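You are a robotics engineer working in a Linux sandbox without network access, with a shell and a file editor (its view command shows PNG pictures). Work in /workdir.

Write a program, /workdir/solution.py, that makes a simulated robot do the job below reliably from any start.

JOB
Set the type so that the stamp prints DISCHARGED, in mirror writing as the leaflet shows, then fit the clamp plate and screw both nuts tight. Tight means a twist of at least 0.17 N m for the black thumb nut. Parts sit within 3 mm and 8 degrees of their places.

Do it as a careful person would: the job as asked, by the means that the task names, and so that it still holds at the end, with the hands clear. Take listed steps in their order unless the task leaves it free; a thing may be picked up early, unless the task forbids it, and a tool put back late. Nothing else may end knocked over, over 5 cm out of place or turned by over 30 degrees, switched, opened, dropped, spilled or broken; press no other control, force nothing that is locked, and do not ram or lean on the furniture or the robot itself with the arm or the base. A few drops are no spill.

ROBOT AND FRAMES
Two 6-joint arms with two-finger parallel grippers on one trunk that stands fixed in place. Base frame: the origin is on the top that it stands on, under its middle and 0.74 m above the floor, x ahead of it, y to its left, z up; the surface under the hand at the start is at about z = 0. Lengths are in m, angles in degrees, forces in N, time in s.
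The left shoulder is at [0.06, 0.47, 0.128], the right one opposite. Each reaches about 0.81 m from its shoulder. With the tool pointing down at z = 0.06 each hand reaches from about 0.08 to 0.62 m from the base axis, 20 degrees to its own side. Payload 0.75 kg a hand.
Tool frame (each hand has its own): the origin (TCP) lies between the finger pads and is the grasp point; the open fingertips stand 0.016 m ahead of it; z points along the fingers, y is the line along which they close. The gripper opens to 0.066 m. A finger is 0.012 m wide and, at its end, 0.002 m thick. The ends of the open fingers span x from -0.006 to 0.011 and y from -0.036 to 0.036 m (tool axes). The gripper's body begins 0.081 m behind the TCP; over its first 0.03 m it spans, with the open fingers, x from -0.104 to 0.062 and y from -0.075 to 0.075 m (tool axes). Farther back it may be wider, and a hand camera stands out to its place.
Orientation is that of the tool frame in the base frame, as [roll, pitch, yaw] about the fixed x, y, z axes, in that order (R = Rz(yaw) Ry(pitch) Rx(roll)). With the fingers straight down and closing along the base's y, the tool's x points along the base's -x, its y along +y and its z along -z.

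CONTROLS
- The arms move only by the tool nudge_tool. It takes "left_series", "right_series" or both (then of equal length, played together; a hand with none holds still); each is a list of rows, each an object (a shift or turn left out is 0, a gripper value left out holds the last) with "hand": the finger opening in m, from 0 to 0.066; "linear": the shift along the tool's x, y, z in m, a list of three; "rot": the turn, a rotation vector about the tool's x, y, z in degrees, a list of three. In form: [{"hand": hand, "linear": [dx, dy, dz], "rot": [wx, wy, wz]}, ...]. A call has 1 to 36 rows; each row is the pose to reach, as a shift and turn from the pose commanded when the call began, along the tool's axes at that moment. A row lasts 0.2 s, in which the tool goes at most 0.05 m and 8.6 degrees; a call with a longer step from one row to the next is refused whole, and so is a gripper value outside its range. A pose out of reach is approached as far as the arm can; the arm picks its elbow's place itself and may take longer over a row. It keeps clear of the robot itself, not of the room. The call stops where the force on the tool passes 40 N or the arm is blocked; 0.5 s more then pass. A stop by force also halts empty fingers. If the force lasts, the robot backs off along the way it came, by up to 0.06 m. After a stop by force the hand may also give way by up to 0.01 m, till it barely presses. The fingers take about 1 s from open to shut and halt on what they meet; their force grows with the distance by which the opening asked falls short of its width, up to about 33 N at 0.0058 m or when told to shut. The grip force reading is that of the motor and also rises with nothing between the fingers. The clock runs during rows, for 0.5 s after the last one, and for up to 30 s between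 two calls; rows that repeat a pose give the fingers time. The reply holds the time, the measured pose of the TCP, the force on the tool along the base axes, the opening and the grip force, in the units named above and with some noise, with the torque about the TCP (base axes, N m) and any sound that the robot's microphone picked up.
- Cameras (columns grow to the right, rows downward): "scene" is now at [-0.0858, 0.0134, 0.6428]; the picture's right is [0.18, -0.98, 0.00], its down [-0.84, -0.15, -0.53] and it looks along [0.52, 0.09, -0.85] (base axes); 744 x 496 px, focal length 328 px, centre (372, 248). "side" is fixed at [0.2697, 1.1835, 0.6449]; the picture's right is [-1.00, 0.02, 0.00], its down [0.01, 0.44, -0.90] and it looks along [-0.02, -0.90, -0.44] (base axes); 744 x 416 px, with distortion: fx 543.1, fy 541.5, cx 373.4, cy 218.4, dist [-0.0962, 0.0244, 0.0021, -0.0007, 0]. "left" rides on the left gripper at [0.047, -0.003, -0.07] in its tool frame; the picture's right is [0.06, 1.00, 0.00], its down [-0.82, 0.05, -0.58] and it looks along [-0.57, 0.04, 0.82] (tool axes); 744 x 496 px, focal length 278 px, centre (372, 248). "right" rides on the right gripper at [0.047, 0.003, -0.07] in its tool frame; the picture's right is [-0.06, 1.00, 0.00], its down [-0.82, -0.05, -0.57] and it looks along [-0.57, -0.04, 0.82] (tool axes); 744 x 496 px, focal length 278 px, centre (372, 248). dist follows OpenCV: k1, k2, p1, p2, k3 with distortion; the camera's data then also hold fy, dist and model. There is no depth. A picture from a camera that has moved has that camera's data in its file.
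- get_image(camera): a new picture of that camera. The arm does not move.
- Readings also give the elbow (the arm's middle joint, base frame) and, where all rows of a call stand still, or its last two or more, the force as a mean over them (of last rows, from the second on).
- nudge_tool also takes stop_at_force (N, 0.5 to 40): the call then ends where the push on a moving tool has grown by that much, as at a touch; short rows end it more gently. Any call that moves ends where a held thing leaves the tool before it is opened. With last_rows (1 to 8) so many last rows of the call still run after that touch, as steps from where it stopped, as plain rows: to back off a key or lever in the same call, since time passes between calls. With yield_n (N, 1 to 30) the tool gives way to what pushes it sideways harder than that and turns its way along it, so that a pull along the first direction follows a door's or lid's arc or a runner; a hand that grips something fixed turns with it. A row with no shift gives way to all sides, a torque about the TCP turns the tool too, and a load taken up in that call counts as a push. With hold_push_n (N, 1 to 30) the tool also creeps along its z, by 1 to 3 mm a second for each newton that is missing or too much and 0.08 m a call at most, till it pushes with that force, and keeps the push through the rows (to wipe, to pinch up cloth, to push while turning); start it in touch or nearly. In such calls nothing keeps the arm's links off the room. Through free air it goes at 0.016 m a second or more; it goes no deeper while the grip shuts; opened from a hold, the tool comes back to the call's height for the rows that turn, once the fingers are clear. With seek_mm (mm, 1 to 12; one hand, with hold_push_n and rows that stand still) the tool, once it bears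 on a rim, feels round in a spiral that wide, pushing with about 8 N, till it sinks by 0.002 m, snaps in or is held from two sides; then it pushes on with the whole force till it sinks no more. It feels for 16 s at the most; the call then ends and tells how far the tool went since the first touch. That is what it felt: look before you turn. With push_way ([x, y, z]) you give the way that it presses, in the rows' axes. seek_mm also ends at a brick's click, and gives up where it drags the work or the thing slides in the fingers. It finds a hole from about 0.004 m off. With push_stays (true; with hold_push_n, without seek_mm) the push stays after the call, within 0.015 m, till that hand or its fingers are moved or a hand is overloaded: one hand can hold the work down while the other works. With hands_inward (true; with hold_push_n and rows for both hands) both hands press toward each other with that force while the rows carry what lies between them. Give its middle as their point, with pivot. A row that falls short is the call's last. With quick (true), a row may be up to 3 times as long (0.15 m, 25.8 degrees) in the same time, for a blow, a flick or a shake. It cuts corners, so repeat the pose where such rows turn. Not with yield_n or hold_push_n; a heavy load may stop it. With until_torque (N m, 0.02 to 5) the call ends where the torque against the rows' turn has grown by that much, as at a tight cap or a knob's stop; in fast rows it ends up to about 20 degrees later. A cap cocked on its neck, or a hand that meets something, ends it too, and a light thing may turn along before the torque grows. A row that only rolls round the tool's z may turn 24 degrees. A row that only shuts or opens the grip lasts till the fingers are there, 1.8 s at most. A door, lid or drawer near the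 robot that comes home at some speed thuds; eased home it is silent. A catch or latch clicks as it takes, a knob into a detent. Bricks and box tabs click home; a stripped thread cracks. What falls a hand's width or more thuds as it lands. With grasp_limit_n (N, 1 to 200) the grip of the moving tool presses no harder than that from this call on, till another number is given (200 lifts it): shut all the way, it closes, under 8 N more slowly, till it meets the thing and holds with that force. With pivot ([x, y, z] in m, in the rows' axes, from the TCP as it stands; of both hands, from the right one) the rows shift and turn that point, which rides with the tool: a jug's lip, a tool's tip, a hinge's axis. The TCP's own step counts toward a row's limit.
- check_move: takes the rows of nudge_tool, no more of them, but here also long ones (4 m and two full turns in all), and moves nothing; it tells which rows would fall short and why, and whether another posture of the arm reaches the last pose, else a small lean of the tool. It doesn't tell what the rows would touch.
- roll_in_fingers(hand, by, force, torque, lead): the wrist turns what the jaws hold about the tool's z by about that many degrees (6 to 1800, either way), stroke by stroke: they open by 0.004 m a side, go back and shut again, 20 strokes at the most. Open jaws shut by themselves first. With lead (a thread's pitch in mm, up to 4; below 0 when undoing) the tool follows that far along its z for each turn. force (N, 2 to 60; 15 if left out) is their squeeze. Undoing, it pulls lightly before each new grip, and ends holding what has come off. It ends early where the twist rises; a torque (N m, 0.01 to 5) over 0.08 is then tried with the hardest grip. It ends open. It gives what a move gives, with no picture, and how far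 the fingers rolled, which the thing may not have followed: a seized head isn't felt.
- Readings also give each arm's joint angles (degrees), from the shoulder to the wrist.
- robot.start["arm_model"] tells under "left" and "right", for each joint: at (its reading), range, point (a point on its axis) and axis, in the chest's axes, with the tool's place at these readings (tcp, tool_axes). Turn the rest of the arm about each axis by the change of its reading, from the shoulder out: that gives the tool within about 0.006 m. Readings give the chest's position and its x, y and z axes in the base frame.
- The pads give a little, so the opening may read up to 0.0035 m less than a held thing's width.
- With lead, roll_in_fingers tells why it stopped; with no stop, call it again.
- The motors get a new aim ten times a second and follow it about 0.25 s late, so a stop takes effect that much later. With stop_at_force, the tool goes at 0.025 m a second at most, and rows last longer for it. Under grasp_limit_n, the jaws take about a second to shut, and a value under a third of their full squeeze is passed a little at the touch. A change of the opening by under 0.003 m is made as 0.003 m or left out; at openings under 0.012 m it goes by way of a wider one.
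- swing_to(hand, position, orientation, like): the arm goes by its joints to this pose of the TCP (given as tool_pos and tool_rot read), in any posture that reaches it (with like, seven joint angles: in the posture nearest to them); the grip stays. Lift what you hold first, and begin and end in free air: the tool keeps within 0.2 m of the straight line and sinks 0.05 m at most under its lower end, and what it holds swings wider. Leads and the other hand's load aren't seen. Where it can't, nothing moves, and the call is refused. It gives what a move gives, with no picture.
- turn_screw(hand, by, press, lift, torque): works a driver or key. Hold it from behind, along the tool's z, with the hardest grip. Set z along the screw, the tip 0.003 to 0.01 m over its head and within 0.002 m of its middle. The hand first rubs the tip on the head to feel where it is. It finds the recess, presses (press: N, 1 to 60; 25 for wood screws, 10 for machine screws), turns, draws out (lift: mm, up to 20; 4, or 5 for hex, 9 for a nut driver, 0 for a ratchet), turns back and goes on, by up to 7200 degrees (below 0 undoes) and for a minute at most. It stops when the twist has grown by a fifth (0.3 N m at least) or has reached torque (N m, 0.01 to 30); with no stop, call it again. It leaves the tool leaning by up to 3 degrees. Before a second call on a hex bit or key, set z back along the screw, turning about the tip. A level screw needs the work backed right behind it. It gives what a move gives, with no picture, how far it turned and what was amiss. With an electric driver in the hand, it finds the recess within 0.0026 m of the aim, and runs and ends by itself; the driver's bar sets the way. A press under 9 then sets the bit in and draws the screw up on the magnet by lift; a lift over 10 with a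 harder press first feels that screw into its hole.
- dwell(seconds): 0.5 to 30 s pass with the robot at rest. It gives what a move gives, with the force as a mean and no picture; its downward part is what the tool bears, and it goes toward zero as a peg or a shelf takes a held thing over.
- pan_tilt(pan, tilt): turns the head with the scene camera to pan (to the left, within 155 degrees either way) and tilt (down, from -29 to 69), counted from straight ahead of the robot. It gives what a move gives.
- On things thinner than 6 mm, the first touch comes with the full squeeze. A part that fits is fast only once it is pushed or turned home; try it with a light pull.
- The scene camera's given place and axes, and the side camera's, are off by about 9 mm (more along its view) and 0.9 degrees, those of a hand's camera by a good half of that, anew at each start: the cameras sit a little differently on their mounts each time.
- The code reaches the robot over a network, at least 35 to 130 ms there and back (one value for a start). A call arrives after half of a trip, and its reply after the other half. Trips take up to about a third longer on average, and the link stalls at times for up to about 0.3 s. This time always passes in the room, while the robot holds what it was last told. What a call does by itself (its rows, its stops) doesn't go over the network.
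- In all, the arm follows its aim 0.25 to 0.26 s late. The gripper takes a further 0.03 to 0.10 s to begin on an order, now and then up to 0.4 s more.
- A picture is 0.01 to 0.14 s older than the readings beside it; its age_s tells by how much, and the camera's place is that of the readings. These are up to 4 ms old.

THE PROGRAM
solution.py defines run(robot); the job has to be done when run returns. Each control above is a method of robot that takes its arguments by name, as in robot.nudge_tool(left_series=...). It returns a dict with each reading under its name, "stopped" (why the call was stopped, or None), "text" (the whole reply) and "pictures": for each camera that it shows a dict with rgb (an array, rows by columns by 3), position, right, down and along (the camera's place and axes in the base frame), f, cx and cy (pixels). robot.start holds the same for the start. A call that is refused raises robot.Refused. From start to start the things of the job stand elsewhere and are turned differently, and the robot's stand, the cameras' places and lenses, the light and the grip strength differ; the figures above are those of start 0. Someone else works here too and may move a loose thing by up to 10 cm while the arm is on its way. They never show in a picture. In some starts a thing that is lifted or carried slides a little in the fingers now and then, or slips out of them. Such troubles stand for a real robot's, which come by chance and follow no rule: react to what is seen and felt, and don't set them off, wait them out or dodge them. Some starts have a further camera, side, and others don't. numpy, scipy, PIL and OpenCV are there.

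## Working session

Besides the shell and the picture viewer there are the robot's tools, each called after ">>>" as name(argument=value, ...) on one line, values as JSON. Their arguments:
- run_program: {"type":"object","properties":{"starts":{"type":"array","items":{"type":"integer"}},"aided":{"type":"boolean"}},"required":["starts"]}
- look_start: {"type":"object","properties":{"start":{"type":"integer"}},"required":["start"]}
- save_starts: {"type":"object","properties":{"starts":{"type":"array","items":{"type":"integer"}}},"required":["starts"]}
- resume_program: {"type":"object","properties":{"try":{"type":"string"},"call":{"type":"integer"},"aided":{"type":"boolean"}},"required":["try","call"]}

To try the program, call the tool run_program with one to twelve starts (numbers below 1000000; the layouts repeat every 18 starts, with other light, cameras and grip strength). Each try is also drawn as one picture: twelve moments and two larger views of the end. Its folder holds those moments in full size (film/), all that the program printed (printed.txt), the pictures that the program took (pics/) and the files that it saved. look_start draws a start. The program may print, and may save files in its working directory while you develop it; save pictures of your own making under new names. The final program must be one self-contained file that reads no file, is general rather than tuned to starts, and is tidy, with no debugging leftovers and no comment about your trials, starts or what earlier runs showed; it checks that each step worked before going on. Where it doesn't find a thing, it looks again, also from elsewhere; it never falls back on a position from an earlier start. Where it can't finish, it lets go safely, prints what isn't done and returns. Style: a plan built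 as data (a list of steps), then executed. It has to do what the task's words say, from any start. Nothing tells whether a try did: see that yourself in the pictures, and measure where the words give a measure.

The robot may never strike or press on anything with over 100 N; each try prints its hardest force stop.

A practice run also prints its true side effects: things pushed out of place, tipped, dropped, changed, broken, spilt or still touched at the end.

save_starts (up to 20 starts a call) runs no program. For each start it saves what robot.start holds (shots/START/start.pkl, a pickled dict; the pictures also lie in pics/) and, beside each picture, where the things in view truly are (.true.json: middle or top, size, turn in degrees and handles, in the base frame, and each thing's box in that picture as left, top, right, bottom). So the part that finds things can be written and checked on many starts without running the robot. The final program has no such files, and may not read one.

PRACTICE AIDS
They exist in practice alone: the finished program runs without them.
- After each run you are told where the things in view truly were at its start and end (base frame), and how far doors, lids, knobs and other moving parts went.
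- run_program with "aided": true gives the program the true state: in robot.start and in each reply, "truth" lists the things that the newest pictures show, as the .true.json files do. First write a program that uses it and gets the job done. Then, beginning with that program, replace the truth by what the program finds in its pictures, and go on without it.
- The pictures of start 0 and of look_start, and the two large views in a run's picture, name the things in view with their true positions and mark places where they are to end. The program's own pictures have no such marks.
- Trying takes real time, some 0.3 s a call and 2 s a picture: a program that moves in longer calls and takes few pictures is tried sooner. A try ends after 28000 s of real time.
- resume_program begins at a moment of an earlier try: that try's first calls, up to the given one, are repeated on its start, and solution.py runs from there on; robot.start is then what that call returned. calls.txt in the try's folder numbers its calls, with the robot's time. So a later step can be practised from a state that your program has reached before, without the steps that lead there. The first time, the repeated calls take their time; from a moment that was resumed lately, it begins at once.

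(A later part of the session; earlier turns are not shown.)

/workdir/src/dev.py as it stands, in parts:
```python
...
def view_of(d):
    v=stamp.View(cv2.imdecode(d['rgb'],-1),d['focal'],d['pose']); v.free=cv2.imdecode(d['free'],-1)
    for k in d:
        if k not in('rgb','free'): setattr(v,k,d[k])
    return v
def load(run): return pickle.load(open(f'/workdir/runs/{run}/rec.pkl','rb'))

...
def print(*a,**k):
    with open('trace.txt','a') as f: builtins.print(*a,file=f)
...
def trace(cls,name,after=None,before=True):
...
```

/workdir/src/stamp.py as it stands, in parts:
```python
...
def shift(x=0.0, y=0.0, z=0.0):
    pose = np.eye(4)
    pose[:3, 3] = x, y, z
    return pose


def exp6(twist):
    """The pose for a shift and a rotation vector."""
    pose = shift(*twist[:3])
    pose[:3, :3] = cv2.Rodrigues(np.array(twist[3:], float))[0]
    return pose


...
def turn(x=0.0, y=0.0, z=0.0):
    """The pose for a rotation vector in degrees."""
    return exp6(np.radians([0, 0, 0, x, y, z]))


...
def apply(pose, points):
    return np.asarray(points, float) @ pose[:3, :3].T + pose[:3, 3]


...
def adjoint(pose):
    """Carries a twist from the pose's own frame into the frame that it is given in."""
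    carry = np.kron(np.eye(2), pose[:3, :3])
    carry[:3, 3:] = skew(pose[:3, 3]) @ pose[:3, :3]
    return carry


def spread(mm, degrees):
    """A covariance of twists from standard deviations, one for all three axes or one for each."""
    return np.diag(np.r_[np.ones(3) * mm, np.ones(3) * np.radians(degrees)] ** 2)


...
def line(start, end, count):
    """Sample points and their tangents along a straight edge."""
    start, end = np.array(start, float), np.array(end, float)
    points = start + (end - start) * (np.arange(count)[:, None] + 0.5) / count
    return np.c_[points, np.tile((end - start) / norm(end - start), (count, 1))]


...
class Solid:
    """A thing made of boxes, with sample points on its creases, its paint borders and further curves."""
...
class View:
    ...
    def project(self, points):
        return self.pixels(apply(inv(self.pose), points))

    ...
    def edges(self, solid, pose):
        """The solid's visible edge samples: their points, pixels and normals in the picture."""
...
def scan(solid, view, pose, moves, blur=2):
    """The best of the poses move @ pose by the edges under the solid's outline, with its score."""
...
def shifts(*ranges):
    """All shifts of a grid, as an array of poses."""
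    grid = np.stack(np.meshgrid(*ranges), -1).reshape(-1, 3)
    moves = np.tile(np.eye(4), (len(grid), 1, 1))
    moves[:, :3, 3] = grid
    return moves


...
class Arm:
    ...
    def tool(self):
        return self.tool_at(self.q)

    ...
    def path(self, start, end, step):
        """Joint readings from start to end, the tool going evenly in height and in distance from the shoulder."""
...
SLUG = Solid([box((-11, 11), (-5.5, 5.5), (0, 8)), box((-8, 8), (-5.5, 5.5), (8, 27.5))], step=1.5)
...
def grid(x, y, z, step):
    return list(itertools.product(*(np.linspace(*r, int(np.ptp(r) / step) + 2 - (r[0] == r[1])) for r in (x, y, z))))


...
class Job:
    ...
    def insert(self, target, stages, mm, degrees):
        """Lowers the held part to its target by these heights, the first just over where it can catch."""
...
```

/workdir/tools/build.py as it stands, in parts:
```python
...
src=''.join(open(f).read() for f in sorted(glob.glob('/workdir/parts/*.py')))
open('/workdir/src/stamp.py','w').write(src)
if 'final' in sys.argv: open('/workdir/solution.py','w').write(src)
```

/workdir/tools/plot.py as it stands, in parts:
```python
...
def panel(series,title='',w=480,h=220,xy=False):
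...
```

>>> run_program(starts=[2,3])

```text
start 2: the program ran to its end; ended at 844 s after 475 calls; force stops 0; side effects: none; picture: runs/014_start2/film.png
truly, at the start (base frame, m): letter d slug middle [0.163, -0.24, 0.025], turned -175.0 degrees; letter i slug middle [0.278, 0.3, 0.025], turned 131.0 degrees; letter s slug middle [0.159, -0.297, 0.025], turned -159.0 degrees; letter c slug middle [0.28, 0.26, 0.025], turned -100.0 degrees; letter h slug middle [0.119, -0.023, 0.025], turned -126.0 degrees; letter a slug middle [0.257, -0.266, 0.025], turned 46.0 degrees; letter r slug middle [0.312, 0.342, 0.025], turned 176.0 degrees; letter g slug middle [0.132, -0.085, 0.025], turned 73.0 degrees; letter e slug middle [0.087, 0.297, 0.025], turned 57.0 degrees; letter d slug middle [0.088, -0.273, 0.025], turned -175.0 degrees; brass clamp plate middle [0.295, 0.025, 0.021], turned -90.0 degrees; black thumb nut middle [0.116, 0.089, 0.016], turned -71.0 degrees; black thumb nut middle [0.261, -0.194, 0.016], turned -158.0 degrees; stamp leaflet middle [0.445, 0.025, 0.133], turned -90.0 degrees; letter n slug middle [0.23, -0.155, 0.025], turned -90.0 degrees; stamp holder middle [0.185, 0.025, 0.053], turned -90.0 degrees
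truly, at the end (base frame, m): letter d slug middle [0.185, 0.085, 0.087], turned -90.0 degrees; letter i slug middle [0.185, -0.022, 0.087], turned 91.0 degrees; letter s slug middle [0.185, -0.009, 0.087], turned 90.0 degrees; letter c slug middle [0.185, 0.005, 0.087], turned -90.0 degrees; letter h slug middle [0.185, 0.018, 0.087], turned 90.0 degrees; letter a slug middle [0.185, 0.031, 0.087], turned -90.0 degrees; letter r slug middle [0.185, 0.045, 0.087], turned -90.0 degrees; letter g slug middle [0.185, 0.059, 0.087], turned -90.0 degrees; letter e slug middle [0.185, 0.072, 0.087], turned -90.0 degrees; letter d slug middle [0.185, -0.036, 0.087], turned -90.0 degrees; brass clamp plate middle [0.295, 0.025, 0.021], turned -90.0 degrees; black thumb nut middle [0.116, 0.089, 0.016], turned -71.0 degrees; black thumb nut middle [0.261, -0.194, 0.016], turned -158.0 degrees; letter t slug middle [0.13, 0.205, 0.025], turned -90.0 degrees; letter n slug middle [0.23, -0.155, 0.025], turned -90.0 degrees
set letter 5, H: a slug does not go into its place

start 3: the program ran to its end; ended at 509 s after 280 calls; force stops 0; side effects: st type7 is still touched; picture: runs/014_start3/film.png
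truly, at the start (base frame, m): letter d slug middle [0.333, -0.331, 0.025], turned 39.0 degrees; letter i slug middle [0.332, 0.241, 0.025], turned -12.0 degrees; letter s slug middle [0.381, -0.321, 0.025], turned 125.0 degrees; letter c slug middle [0.344, 0.299, 0.025], turned 40.0 degrees; letter h slug middle [0.313, 0.119, 0.025], turned 76.0 degrees; letter a slug middle [0.364, -0.255, 0.025], turned -145.0 degrees; letter r slug middle [0.246, 0.265, 0.025], turned -70.0 degrees; letter g slug middle [0.29, -0.053, 0.025], turned -17.0 degrees; letter e slug middle [0.21, 0.294, 0.025], turned 50.0 degrees; letter d slug middle [0.317, -0.269, 0.025], turned -91.0 degrees; brass clamp plate middle [0.345, -0.025, 0.021], turned -90.0 degrees; black thumb nut middle [0.169, 0.036, 0.016], turned 69.0 degrees; black thumb nut middle [0.321, -0.171, 0.016], turned 142.0 degrees; stamp holder middle [0.235, -0.025, 0.053], turned -90.0 degrees; letter n slug middle [0.28, -0.205, 0.025], turned -90.0 degrees; stamp board middle [0.255, -0.025, 0.032], turned -90.0 degrees
truly, at the end (base frame, m): letter d slug middle [0.235, -0.085, 0.087], turned -90.0 degrees; letter i slug middle [0.235, -0.072, 0.087], turned -90.0 degrees; letter s slug middle [0.235, -0.058, 0.087], turned 90.0 degrees; letter c slug middle [0.235, -0.045, 0.087], turned -90.0 degrees; letter h slug middle [0.235, -0.031, 0.087], turned -90.0 degrees; letter a slug middle [0.235, -0.018, 0.087], turned -90.0 degrees; letter r slug middle [0.235, -0.004, 0.087], turned -90.0 degrees; letter g slug middle [0.162, -0.07, 0.051], turned 148.0 degrees; letter e slug middle [0.21, 0.294, 0.025], turned 50.0 degrees; letter d slug middle [0.317, -0.269, 0.025], turned -91.0 degrees; brass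 clamp plate middle [0.345, -0.025, 0.021], turned -90.0 degrees; black thumb nut middle [0.169, 0.036, 0.016], turned 69.0 degrees; black thumb nut middle [0.321, -0.171, 0.016], turned 142.0 degrees; stamp holder middle [0.235, -0.025, 0.053], turned -90.0 degrees; stamp board middle [0.255, -0.025, 0.032], turned -90.0 degrees; letter n slug middle [0.28, -0.205, 0.025], turned -90.0 degrees
set letter 8, G: a slug is not where it was
set letter 8, G: the right arm did not get through: None
Not done: set letter 8, G; set letter 9, E; set letter 10, D; take the hands clear
```

```bash
cd /workdir; grep -n -A75 "set letter 5, H" runs/014_start2/trace.txt | head -n 75 | cut -c1-140; echo ......; grep -A70 "== .*set letter 8" runs/014_start3/trace.txt | cut -c1-150 | head -n 60
```

```text
95:== [150] set letter 5, H
96-[150] set_letter 4
97- [150] fetch <slug H [-66.1 -48.   24.2] hd144 ln0 s1.00> [P[ 0.  -6.7 72. ]h0l0 P[ 0.  -6.7 72. ]h180l0]
98-  [151] allows -> True
99-  [151] take <grip left ax0 op26 <slug H [-66.1 -48.   24.2] hd144 ln0 s1.00> held [   8.6    0.1   31.8 -116.5 -116.6   20.7]>
100-   [153] see_resting -> <slug H [-66.1 -47.6  24.1] hd143 ln0 s0.58><view n153 s0.66>
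101-   [155] see_resting -> <slug H [-66.  -47.4  23.8] hd143 ln0 s0.58><view n155 s0.62>
102-   [155] settle -> True [ 0.2  0.4  0.5 -0.2  0.3 -0.2]
103-   [156] lower -> 0.5  F[-0.4 -0.3  1.8] err[0.1 0.8 0.5]
104-   [156] settle -> True [-0.9  0.4 -0.2  0.1 -0.1 -0. ]
105- [158] fetch -> P[ 0.  -6.7 72. ]h0l0
106- [161] see_held -> [  10.9    0.1   26.9 -112.3 -112.5   26.9] s0.54 w14.9 <view n161 s0.70>
107- [161] see_holder -> [-0.   0.1  0.2 -0.  -0.   0. ]
108- [163] see_held -> [  10.6    0.1   27.1 -112.5 -112.6   26.6] s0.57 w14.9 <view n163 s0.65>
109- [163] see_holder -> [-0.1  0.1  0.2 -0.   0.  -0. ]
110- [169] settle -> True [ 0.3 -0.3  0.3 -0.1  0.   0.1]
111- [170] lower -> 5.1  F[-0.8  4.7 10.9] err[-0.2 -0.3  5.1]
112- [172] see_held -> [  10.4    0.1   27.2 -112.6 -112.7   26.5] s0.42 w14.9 <view n172 s0.66>
113- [172] see_holder -> [-0.1  0.1  0.2  0.   0.  -0. ]
114- [174] settle -> True [ 0.1 -0.2  0.   0.2  0.3  0.2]
115- [175] lower -> 5.0  F[-0.8  4.   7.5] err[-0.4 -0.8  5. ]
116- [177] see_held -> [  10.4    0.1   27.3 -112.5 -112.6   26.6] s0.54 w14.9 <view n177 s0.65>
117- [177] see_holder -> [-0.   0.1  0.2  0.   0.  -0. ]
118- [179] settle -> True [-0.1 -0.1 -0.1 -0.   0.2 -0. ]
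119- [180] lower -> 0.7  F[-0.2  0.4  1.8] err[0.1 0.9 0.7]
120- [181] lower -> 5.0  F[-0.7  6.6  9.2] err[0.  0.5 5. ]
121- [183] see_held -> [  10.5    0.    27.3 -112.4 -112.4   26.7] s0.46 w14.9 <view n183 s0.65>
122- [183] see_holder -> [-0.   0.1  0.2  0.  -0.  -0. ]
123- [191] settle -> False [-0.5  0.4 -0.  -0.2 -0.8  0.3]
124- [192] lower -> 5.2  F[-1.2  3.6  7.9] err[ 0.5 -0.4  5.2]
125- [194] see_held -> [  10.4    0.    27.2 -112.4 -112.5   26.6] s0.41 w14.9 <view n194 s0.65>
126- [194] see_holder -> [-0.1  0.1  0.2 -0.   0.  -0.1]
127- [202] settle -> False [-0.6 -0.6  0.1  0.1  0.3  0.2]
128- [203] lower -> 5.2  F[-2.4  5.5 11.8] err[ 0.2 -0.5  5.2]
129- [205] see_held -> [  10.5    0.1   27.2 -112.3 -112.4   26.9] s0.46 w14.9 <view n205 s0.66>
130- [205] see_holder -> [-0.   0.1  0.2  0.   0.  -0. ]
131- [207] settle -> True [-0.2  0.2  1.   0.3  0.4 -0.2]
132- [208] lower -> 5.1  F[-1.4  4.8 11.6] err[ 0.5 -1.1  5.1]
133- [210] see_held -> [  10.6   -0.    27.1 -112.2 -112.3   26.9] s0.43 w14.9 <view n210 s0.66>
134- [210] see_holder -> [-0.   0.2  0.3  0.  -0.  -0. ]
135- [212] settle -> True [-0.3  0.  -0.8 -0.2  0.6 -0.2]
136- [213] lower -> 0.1  F[-0.8 -1.2  1.8] err[0.4 0.2 0.1]
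137- [214] lower -> 4.7 STOP F[ 1.8 -4.3  1.2] err[0.4 0.1 4.7]
138- [217] see_held -> [  10.5    0.1   27.3 -112.2 -112.3   27. ] s0.43 w14.9 <view n217 s0.66>
139- [217] see_holder -> [-0.1  0.2  0.3  0.  -0.  -0. ]
140- [223] settle -> True [-0.1  0.1  0.2 -0.5 -0.3  0. ]
141- [224] lower -> 4.7  F[-1.1  5.3  8.8] err[ 0.5 -0.5  4.7]
142:!! set letter 5, H: a slug does not go into its place
143-[225] recover 
144- [226] put_down P[-85. 120.  10.]h0l0
145-  [228] see_held -> [  10.6    0.1   27.2 -112.1 -112.3   27.1] s0.65 w14.9 <view n228 s0.69>
146-  [230] lower -> 3.5 STOP F[-0.  -0.4  1.3] err[-1.  -1.   3.5]
147-  [234] see_resting -> <slug H [-86.4 116.9  23.7] hd-1 ln0 s0.62><view n234 s0.69>
148-[261] survey -> 
149-    <slug E [-98.8 272.   23.9] hd146 ln0 s1.09>
150-    <slug H [-86.3 117.3  23.9] hd-1 ln0 s1.07>
151-    <slug A [  71.9 -291.4   24.1] hd136 ln0 s1.00>
152-    <slug T [-55.  180.   23.9] hd0 ln0 s1.00>
153-    <slug N [  45.3 -179.8   23.9] hd1 ln0 s0.97>
154-    <slug R [127.5 317.3  24. ] hd-95 ln0 s0.96>
155-    <slug D [ -22.1 -265.2   23.7] hd-85 ln0 s0.95>
156-    <slug G [ -53.2 -109.7   23.7] hd162 ln0 s0.91>
157-    <nut None [-69.2  64.1  16.4] hd-0 ln0 s0.70>
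158-    <nut None [  76.3 -218.8   16. ] hd-0 ln1 s0.65>
159-    <plate None [110.3   0.5  20.2] hd-0 ln0 s0.68> cpu13
160:== [261] set letter 5, H
161-[261] set_letter 4
162- [261] fetch <slug H [-86.3 117.3  23.9] hd-1 ln0 s1.07> [P[ 0.  -6.7 72. ]h0l0 P[ 0.  -6.7 72. ]h180l0]
163-  [263] allows -> True
164-  [263] take <grip left ax0 op26 <slug H [-86.3 117.3  23.9] hd-1 ln0 s1.07> held [  0.2   0.1  33.2 127.1 127.1   0.1]>
165-   [265] see_resting -> <slug H [-86.4 116.9  23.9] hd-1 ln0 s0.57><view n265 s0.70>
166-   [267] see_resting -> <slug H [-86.3 116.8  24. ] hd-1 ln1 s0.55><view n267 s0.70>
167-   [267] settle -> True [ 0.1 -0.2  0.3  0.3 -0.5  0.1]
168-   [268] lower -> -0.2  F[-0.4 -0.1  0.6] err[-1.  -0.3 -0.2]
169-   [268] settle -> True [-0.3 -1.   0.2 -0.  -0.1  0.1]
......
== [222] set letter 8, G
[222] set_letter 7
 [222] fetch <slug G [ 55.  -28.   24.2] hd75 ln0 s0.87> [P[ 0.  33.7 72. ]h0l0]
  [224] allows -> True
  [224] take <grip right ax0 op26 <slug G [ 55.  -28.   24.2] hd75 ln0 s0.87> held [   4.6   -0.1   32.9  122.  -122.   -11.2]>
   [226] see_resting -> <slug G [ 55.  -28.   24.1] hd73 ln0 s0.58><view n226 s0.69>
   [228] see_resting -> <slug G [ 55.2 -27.5  24.2] hd73 ln0 s0.50><view n228 s0.57>
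   [228] settle -> True [ 0.   0.9  1.4 -0.2  0.1 -0.2]
   [229] lower -> -0.9  F[-0.3  0.5  0.9] err[-0.4  0.4 -0.9]
   [229] settle -> True [-0.4 -0.3  1.  -0.2 -0.  -0.2]
  [231] put_down P[-85. -45.  10.]h90l0
   [233] see_held -> [   0.5    0.    37.6 -121.7  121.7  -11.4] s0.42 w14.8 <view n233 s0.79>
   [235] lower -> -0.4  F[-0.  -0.3  1.3] err[-0.9  0.2 -0.4]
!! set letter 8, G: a slug is not where it was
[238] recover 
[265] survey -> 
    <slug T [-55.1 179.9  24. ] hd-1 ln0 s0.97>
    <slug E [-25.  319.3  23.7] hd140 ln0 s0.95>
    <slug N [  45.4 -180.    23.8] hd-0 ln0 s0.91>
    <slug D [  82.4 -244.1   24. ] hd-1 ln0 s0.89>
    <slug None [-103.7  -44.    15.7] hd-92 ln90 s0.67>
    <nut None [-66.2  60.9  16.4] hd-0 ln0 s0.67>
    <nut None [  86.2 -146.    16. ] hd-0 ln1 s0.67>
    <plate None [108.2  -0.3  20.3] hd-0 ln2 s0.62> cpu13
== [265] set letter 8, G
[265] set_letter 7
 [265] fetch <slug None [-103.7  -44.    15.7] hd-92 ln90 s0.67> []
  [267] allows -> True
  [267] take <grip right ax0 op26 <slug None [-103.7  -44.    15.7] hd-92 ln90 s0.67> held [ 16.8  -0.   22.7 -92.8 -93.2  50. ]>
   [270] see_resting -> <slug None [-104.   -44.    15.8] hd-92 ln90 s0.74><view n270 s0.75>
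   [272] see_resting -> <slug None [-104.1  -44.    16.1] hd-92 ln90 s0.72><view n272 s0.70>
   [273] settle -> True [-0.6  0.7  1.3 -0.3  0.3  0.2]
   [274] lower -> -0.1  F[-0.7  0.6  2.3] err[-0.9  1.1 -0.1]
   [274] settle -> True [-0.8 -1.  -0.4  0.  -0.1 -0.1]
  [276] put_down P[-85. -45.  10.]h60l0
   [279] see_held -> [ 17.2   0.1  22.9 -93.1 -93.1  50.1] s0.65 w14.8 <view n279 s0.58>
!! set letter 8, G: the right arm did not get through: None
!! Not done: set letter 8, G; set letter 9, E; set letter 10, D; take the hands clear
```

View /workdir/runs/014_start3/film.png

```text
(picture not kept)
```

```bash
cd /workdir && cat > tools/ov.py <<'E'
import sys; sys.path[:0]=['/workdir/tools','/workdir/src']
from dev import *; from stamp import *; from plot import grid
from builtins import print
def T6(t): return exp6(np.r_[t[:3],np.radians(t[3:])])
def crop(v,centre,half=60,sc=4,gamma=0.6,items=(),label='',mask=True):
    c=np.round(centre).astype(int); x0,y0=c-half
    im=cv2.copyMakeBorder(v.rgb,400,400,400,400,0)[y0+400:y0+400+2*half,x0+400:x0+400+2*half]
    im=((im/255.)**gamma*255).astype(np.uint8)[...,::-1]
    im=np.ascontiguousarray(cv2.resize(im,None,fx=sc,fy=sc,interpolation=cv2.INTER_CUBIC))
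    if mask:
        f=cv2.copyMakeBorder(v.free,400,400,400,400,0)[y0+400:y0+400+2*half,x0+400:x0+400+2*half]
        f=cv2.resize(f,None,fx=sc,fy=sc,interpolation=cv2.INTER_NEAREST); im[cv2.morphologyEx(f,cv2.MORPH_GRADIENT,np.ones((2,2)))>0]=(255,0,255)
    for solid,pose,col in items:
        for p in v.edges(solid,pose)[1]: cv2.circle(im,tuple(np.round((p-(x0,y0)+.5)*sc-.5).astype(int)),1,col,-1)
    cv2.putText(im,label,(3,14),0,.5,(0,255,255),1)
    return im
def views(run): 
    R=load(run); return R,{d['n']:d for d in R['views']}
G,Rd,B=(0,255,0),(0,0,255),(255,128,0)
E
python - <<'E'
import sys; sys.path.insert(0,'tools')
from ov import *
ims=[]
for run,n,a,b in (('014_start2',161,[8.6,0.1,31.8,-116.5,-116.6,20.7],[10.9,.1,26.9,-112.3,-112.5,26.9]),('014_start2',228,[8.6,0.1,31.8,-116.5,-116.6,20.7],[10.6,.1,27.2,-112.1,-112.3,27.1]),('014_start3',233,[4.6,-.1,32.9,122,-122,-11.2],[.5,0,37.6,-121.7,121.7,-11.4])):
    R,D=views(run); v=view_of(D[n]); c=v.project(apply(v.tool,(0,0,18)))
    ims+=[crop(v,c,50,4,label=f'{run} {n}',mask=False),crop(v,c,50,4,items=[(SLUG,v.tool@T6(a),G),(SLUG,v.tool@T6(b),Rd)])]
cv2.imwrite('v/a.png',grid(ims[::2]+ims[1::2],3))
E
```

```text
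(no output)
```

View /workdir/v/a.png

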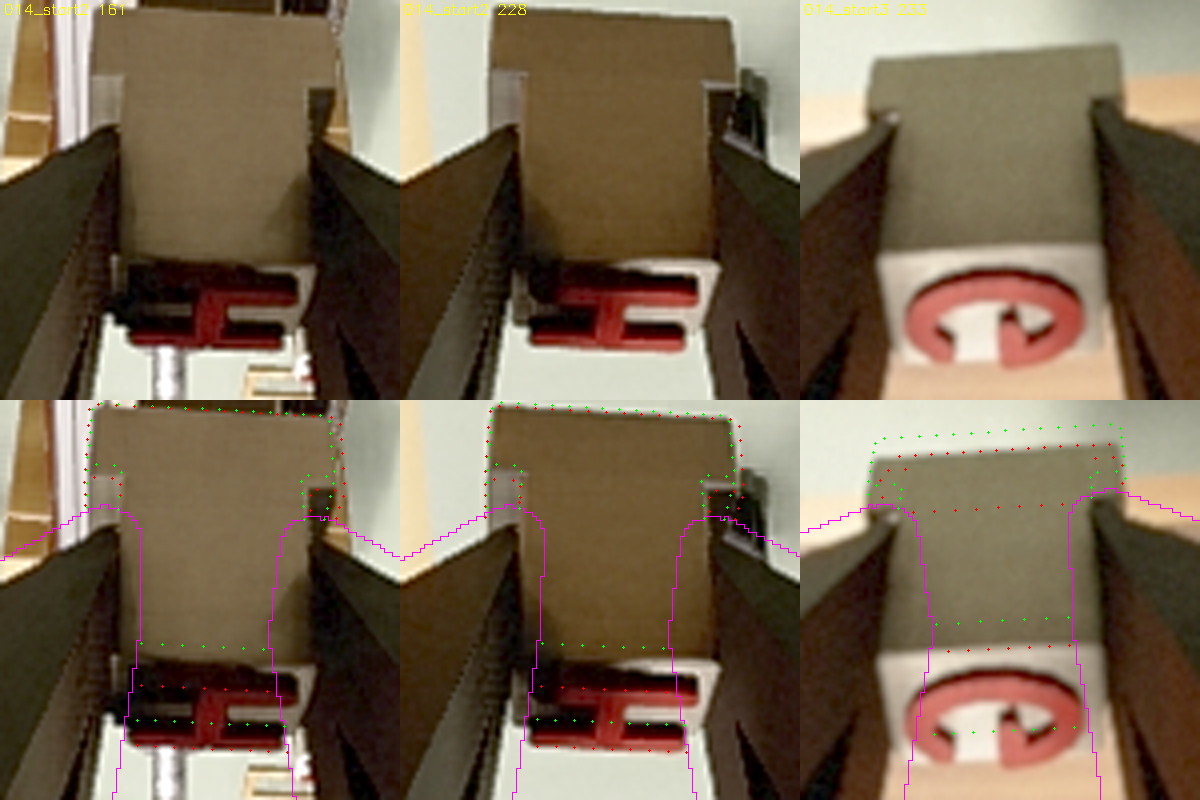

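```bash
cd /workdir && for r in 014_start2 014_start3; do grep -E "settle|lower|see_held" runs/$r/trace.txt | awk '/see_held/{h=1} /settle/{ if(h) print; h=0}' | tr -d '[]' | awk '{n=$1; print $4}' | sort | uniq -c; done; grep -A22 -m1 "== .*set letter 2" runs/014_start3/trace.txt | cut -c1-130;  python - <<'E'
import sys; sys.path.insert(0,'tools')
from ov import *
ims=[]
from plot import panel
for run in ('014_start2','014_start3'):
    R=load(run); P=R['plays']
    for side in SIDES:
        print(run,side,np.degrees([p[-1] for p in P if p[1]==side][-1]).round(2).tolist())
    S=[p for p in P if p[2]=='settle']
    row=[]
    for j in range(6):
        x=np.degrees([p[5][j]-p[3][j] for p in S]); y=np.degrees([p[6][j]-p[3][j] for p in S])
        row.append(panel([(x,y)],f'{run} j{j} aim-q0 vs dq',w=400,h=200,xy='dots'))
    ims+=row
cv2.imwrite('v/a.png',grid(ims,3))
E
```

```text
      7 False
     17 True
      9 True
== [74] set letter 2, I
[74] set_letter 1
 [74] fetch <slug I [ 97.5 266.1  23.8] hd77 ln0 s1.06> [P[  0.  -47.2  72. ]h0l0 P[  0.  -47.2  72. ]h180l0]
  [77] allows -> True
  [77] take <grip left ax0 op26 <slug I [ 97.5 266.1  23.8] hd77 ln0 s1.06> held [   4.5    0.    32.9 -122.1 -122.1   10.6]>
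   [79] see_resting -> <slug I [ 97.5 266.   23.8] hd78 ln0 s0.68><view n79 s0.77>
   [81] see_resting -> <slug I [ 97.6 265.9  23.7] hd78 ln0 s0.62><view n81 s0.77>
   [81] settle -> True [ 0.2  0.7  0.2 -0.3  0.2 -0.4]
   [82] lower -> -0.3  F[-0.3  0.   1.2] err[ 0.4  0.2 -0.3]
   [82] settle -> True [-0.3  0.3  0.4 -0.2 -0.  -0.3]
 [84] fetch -> P[  0.  -47.2  72. ]h0l0
 [86] see_held -> [   3.     0.    33.  -120.9 -120.9   12.9] s0.57 w14.8 <view n86 s0.69>
 [86] see_holder -> [-0.1  0.1  0.2 -0.  -0.  -0.1]
 [88] see_held -> [   3.    -0.    32.9 -121.1 -121.    12.5] s0.61 w14.8 <view n88 s0.66>
 [88] see_holder -> [-0.   0.   0.2 -0.  -0.  -0. ]
 [91] settle -> True [ 0.3 -0.1  0.2  0.  -0.3  0.1]
 [92] lower -> 1.5  F[-0.8  0.2  2.6] err[ 0.4 -0.6  1.5]
 [93] lower -> -0.4  F[ 0.5 -1.7  8.4] err[-0.  -1.2 -0.4]
[96] set_letter -> t=196
== [96] set letter 3, S
[96] set_letter 2
 [96] fetch <slug S [ 146.8 -296.2   23.9] hd36 ln0 s0.92> [P[  0.  -33.7  72. ]h0l0 P[  0.  -33.7  72. ]h180l0]
  [98] allows -> True
014_start2 left [[-0.0, -0.1, 0.17, -0.25, 0.1, 0.11], [0.19, 0.05, 0.11, -0.14, 0.18, 0.24]]
014_start2 right [[0.03, 0.1, -0.17, 0.14, 0.01, -0.03], [0.01, 0.12, -0.12, 0.15, 0.14, 0.19]]
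014_start3 left [[0.04, -0.04, 0.01, -0.08, 0.08, -0.03], [0.02, 0.08, 0.06, 0.03, 0.1, 0.06]]
014_start3 right [[-0.03, -0.01, 0.03, 0.15, -0.17, -0.15], [-0.11, -0.05, -0.0, 0.17, -0.03, 0.15]]
```

View /workdir/v/a.png

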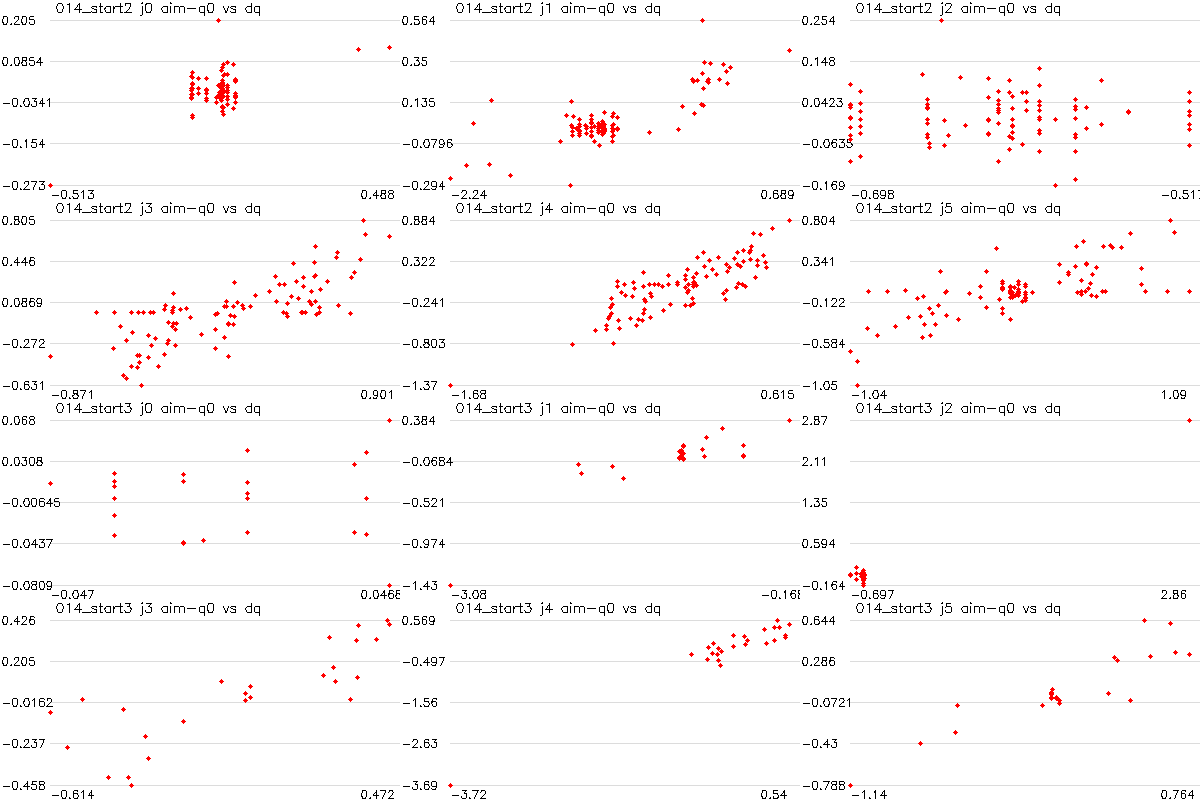

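```bash
cd /workdir && cat > /tmp/held.py <<'E'
import sys,re; sys.path.insert(0,'/workdir/tools')
from ov import *
def cases(run):
    R,D=views(run); out=[]
    for l in open(f'/workdir/runs/{run}/trace.txt'):
        m=re.search(r'take <grip \w+ ax(\d).*?<slug (\w+) .*held \[(.*?)\]',l)
        if m: letter=None if m[2]=='None' else m[2]; exp=T6(np.array(m[3].split(),float)); k=0
        m=re.search(r'see_held -> \[(.*?)\].*view n(\d+)',l)
        if m: out.append((run,int(m[2]),letter,exp,k,view_of(D[int(m[2])]))); k+=1
    return out
def lettered(letter):
    if letter is None: return SLUG
    samples=np.vstack([line((a[1],a[0],0),(b[1],b[0],0),int(norm(np.subtract(a,b))/0.25)+1) for s in STROKES[letter] for a,b in zip(s,s[1:]) if norm(np.subtract(a,b))>1e-6])
    sides=np.vstack([samples[::5]+np.c_[s*np.cross(samples[::5,3:],(0,0,1)),np.zeros((len(samples[::5]),3))] for s in (1,-1)])
    sides=sides[norm(sides[:,None,:3]-samples[:,:3],axis=2).min(1)>0.9]
    core=[box((x-.65,x+.65),(y-.65,y+.65),(27.5,30),0) for x,y in samples[::4,:2]]
    return Solid(list(SLUG.boxes)+core,[sides+(0,0,z,0,0,0) for z in (27.6,30)],step=1.5)
L={k:lettered(k) for k in list(STROKES)+[None]}
def par(held,exp):
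    d=inv(shift(z=9))@held@inv(exp)@shift(z=9); t=tw(d); return t[[0,2,4]]
def est(v,solid,exp,w=16):
    v=copy.copy(v); v.free=v.free.copy(); v.edge_maps={}
    slab=apply(v.tool,list(itertools.product((-14,14),(-w/2-1,w/2+1),(-8,40))))
    cv2.fillConvexPoly(v.free,cv2.convexHull(v.project(slab).astype(np.int32)),1)
    pinch=v.tool@shift(z=9); expected=v.tool@exp; carry=adjoint(inv(expected)@pinch); S=[(solid,v)]
    slides=pinch@shifts(np.arange(-8,8.1,.5),0,np.arange(-5,12.1,.5))@inv(pinch)
    near=pinch@shifts(np.arange(-3,3.1,.3),0,0)@inv(pinch)
    guesses=[scan(solid,v,pinch@turn(y=t)@inv(pinch)@expected,slides,1.0) for t in range(-24,25,3)]
    guesses=[scan(solid,v,expected,near,1.0)]+sorted(guesses,key=lambda g:-g[0])[:4]
    res=[]
    for sc,g in guesses:
        p,s,info=fit(S,g,carry@spread((1.5,.2,1.5),(.4,3,.4))@carry.T,((3,1),(2,.6),(2,.6)))
        res.append((s,sc,p))
    return res,v
if __name__=='__main__':
    C=cases('014_start2')+cases('014_start3')
    for run,n,letter,exp,k,v in C:
        if k>2: continue
        t=time.time(); res,v2=est(v,L[letter],exp)
        b=max(res,key=lambda r:r[0])
        print(run[-1],n,letter,k,'near',par(inv(v.tool)@res[0][2],exp),'%.2f'%res[0][0],'best',par(inv(v.tool)@b[2],exp),'%.2f'%b[0],'%.1fs'%(time.time()-t))
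E
OMP_NUM_THREADS=1 python /tmp/held.py
```

```text
2 64 D 0 near [-1.   0.9  1. ] 0.36 best [-0.9  0.7  0.6] 0.37 0.2s
2 66 D 1 near [-1.1  0.9  1.1] 0.29 best [ 8.   3.3 -9.5] 0.31 0.2s
2 84 I 0 near [-1.2  0.5  0.8] 0.34 best [-2.4  2.3  1.8] 0.34 0.2s
2 86 I 1 near [-1.1  0.3  0.5] 0.32 best [ -6.9  -4.  -21.4] 0.35 0.2s
2 112 S 0 near [-1.7  0.9  1.4] 0.31 best [-1.7  0.9  1.4] 0.31 0.2s
2 114 S 1 near [-1.6  0.7  0.9] 0.24 best [-8.   1.  24.9] 0.29 0.2s
2 135 C 0 near [-0.9  1.   0.5] 0.33 best [-2.6  3.5  1.9] 0.34 0.2s
2 137 C 1 near [-0.5  0.1 -0. ] 0.25 best [-2.7 -2.1  9.1] 0.32 0.2s
2 161 H 0 near [-0.3 -0.8  1.4] 0.50 best [-0.3 -0.8  1.4] 0.50 0.2s
2 163 H 1 near [-0.4 -0.6  0.7] 0.50 best [-0.4 -0.6  0.7] 0.50 0.2s
2 172 H 2 near [-0.3 -0.8  0.7] 0.44 best [-0.3 -0.8  0.7] 0.44 0.2s
2 272 H 0 near [-0.5  0.6  0.9] 0.38 best [-1.5  2.1  1.7] 0.39 0.2s
2 274 H 1 near [-0.5  0.2  0.6] 0.27 best [-0.5  0.2  0.6] 0.27 0.2s
2 299 A 0 near [-1.1  0.4  0.7] 0.54 best [-1.1  0.4  0.7] 0.54 0.2s
2 318 A 0 near [-0.8 -0.2  0.9] 0.48 best [-0.6 -0.4  0.8] 0.48 0.2s
2 320 A 1 near [-0.8 -0.2  0.8] 0.45 best [-0.8 -0.2  0.8] 0.45 0.2s
2 339 R 0 near [-0.8  1.1  0.4] 0.27 best [-1.3  1.8  0.7] 0.28 0.2s
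2 341 R 1 near [-0.5  0.4 -0.4] 0.25 best [-6.   2.6 23. ] 0.33 0.2s
2 360 G 0 near [-0.6  1.3  0.8] 0.49 best [-0.6  1.3  0.8] 0.49 0.3s
2 375 G 0 near [0.2 0.6 1.3] 0.32 best [ -8.5  -4.8 -13. ] 0.35 0.2s
2 377 G 1 near [0.4 0.3 0.9] 0.30 best [0.2 0.7 1. ] 0.31 0.3s
2 400 E 0 near [-0.4  0.8  0.1] 0.31 best [-0.7  1.3  0.3] 0.31 0.2s
2 402 E 1 near [-0.3  0.6 -0.2] 0.23 best [-3.9 -1.5 23.5] 0.28 0.2s
2 422 D 0 near [1.1 0.  0.6] 0.63 best [1.1 0.  0.7] 0.63 0.3s
2 441 D 0 near [0.1 0.  0.6] 0.51 best [0.1 0.  0.6] 0.51 0.3s
2 443 D 1 near [ 0.1 -0.1  0.5] 0.49 best [-4.7  0.3 29.1] 0.54 0.3s
2 454 D 2 near [0.  0.1 0.7] 0.47 best [0.  0.1 0.7] 0.47 0.2s
3 64 D 0 near [-1.9  0.5  1.2] 0.36 best [-1.9  0.5  1.2] 0.36 0.3s
3 66 D 1 near [-1.8  0.5  1.4] 0.26 best [-1.8  0.5  1.4] 0.26 0.3s
3 86 I 0 near [-2.2  0.2  1.5] 0.52 best [-2.5  0.6  2. ] 0.53 0.2s
3 88 I 1 near [-1.7 -0.7  0.8] 0.49 best [-1.3 -1.3  0.4] 0.49 0.2s
3 109 S 0 near [-0.5  0.3  1.4] 0.31 best [-1.1  1.4  2.1] 0.32 0.2s
3 111 S 1 near [-0.3 -0.3  1.4] 0.25 best [  6.3   7.1 -15.6] 0.26 0.2s
3 133 C 0 near [ 0.1 -0.   0.7] 0.61 best [ 0.1 -0.   0.7] 0.61 0.2s
3 135 C 1 near [ 0.2 -0.3  0.4] 0.54 best [ 0.2 -0.3  0.4] 0.54 0.2s
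3 151 H 0 near [-0.9  0.   1. ] 0.35 best [-0.6 -0.6  0.8] 0.36 0.2s
3 153 H 1 near [-0.9  0.1  1. ] 0.32 best [-0.9  0.1  1. ] 0.32 0.2s
3 169 A 0 near [-1.6  0.7  0.3] 0.49 best [-2.3  2.   1. ] 0.51 0.2s
3 185 A 0 near [-0.9  0.4  1.1] 0.32 best [-5.8 -4.2 21.3] 0.33 0.2s
3 187 A 1 near [-1.   0.6  1.3] 0.30 best [-0.5  0.4  6.2] 0.31 0.2s
3 208 R 0 near [-1.2  0.9  1. ] 0.31 best [-1.2  0.9  1. ] 0.31 0.3s
3 210 R 1 near [-1.2  0.9  0.9] 0.26 best [-7.9 -0.4 24.7] 0.34 0.3s
3 233 G 0 near [-1.4 -1.5  0.5] 0.62 best [-1.1 -2.1  0.1] 0.63 0.2s
3 279 None 0 near [ 0.3  0.3 -0.1] 0.58 best [-0.3  4.2 12.9] 0.62 0.1s
```

```bash
cd /workdir && cat > /tmp/h2.py <<'E'
import sys; sys.path.insert(0,'/tmp')
from held import *
C=cases('014_start2')+cases('014_start3'); a=[];b=[]
for run,n,letter,exp,k,v in C:
    if (run[-1],n) in (('2',64),('2',66),('2',114),('2',422),('3',66),('3',210)):
        res,v2=est(v,L[letter],exp); c=v.project(apply(v.tool,(0,0,16)))
        a.append(crop(v,c,50,4,label=f'{run} {n}',mask=False,items=[(SLUG,res[0][2],G)]))
cv2.imwrite('v/a.png',grid(a,3))
E
OMP_NUM_THREADS=1 python /tmp/h2.py
```

```text
(no output)
```

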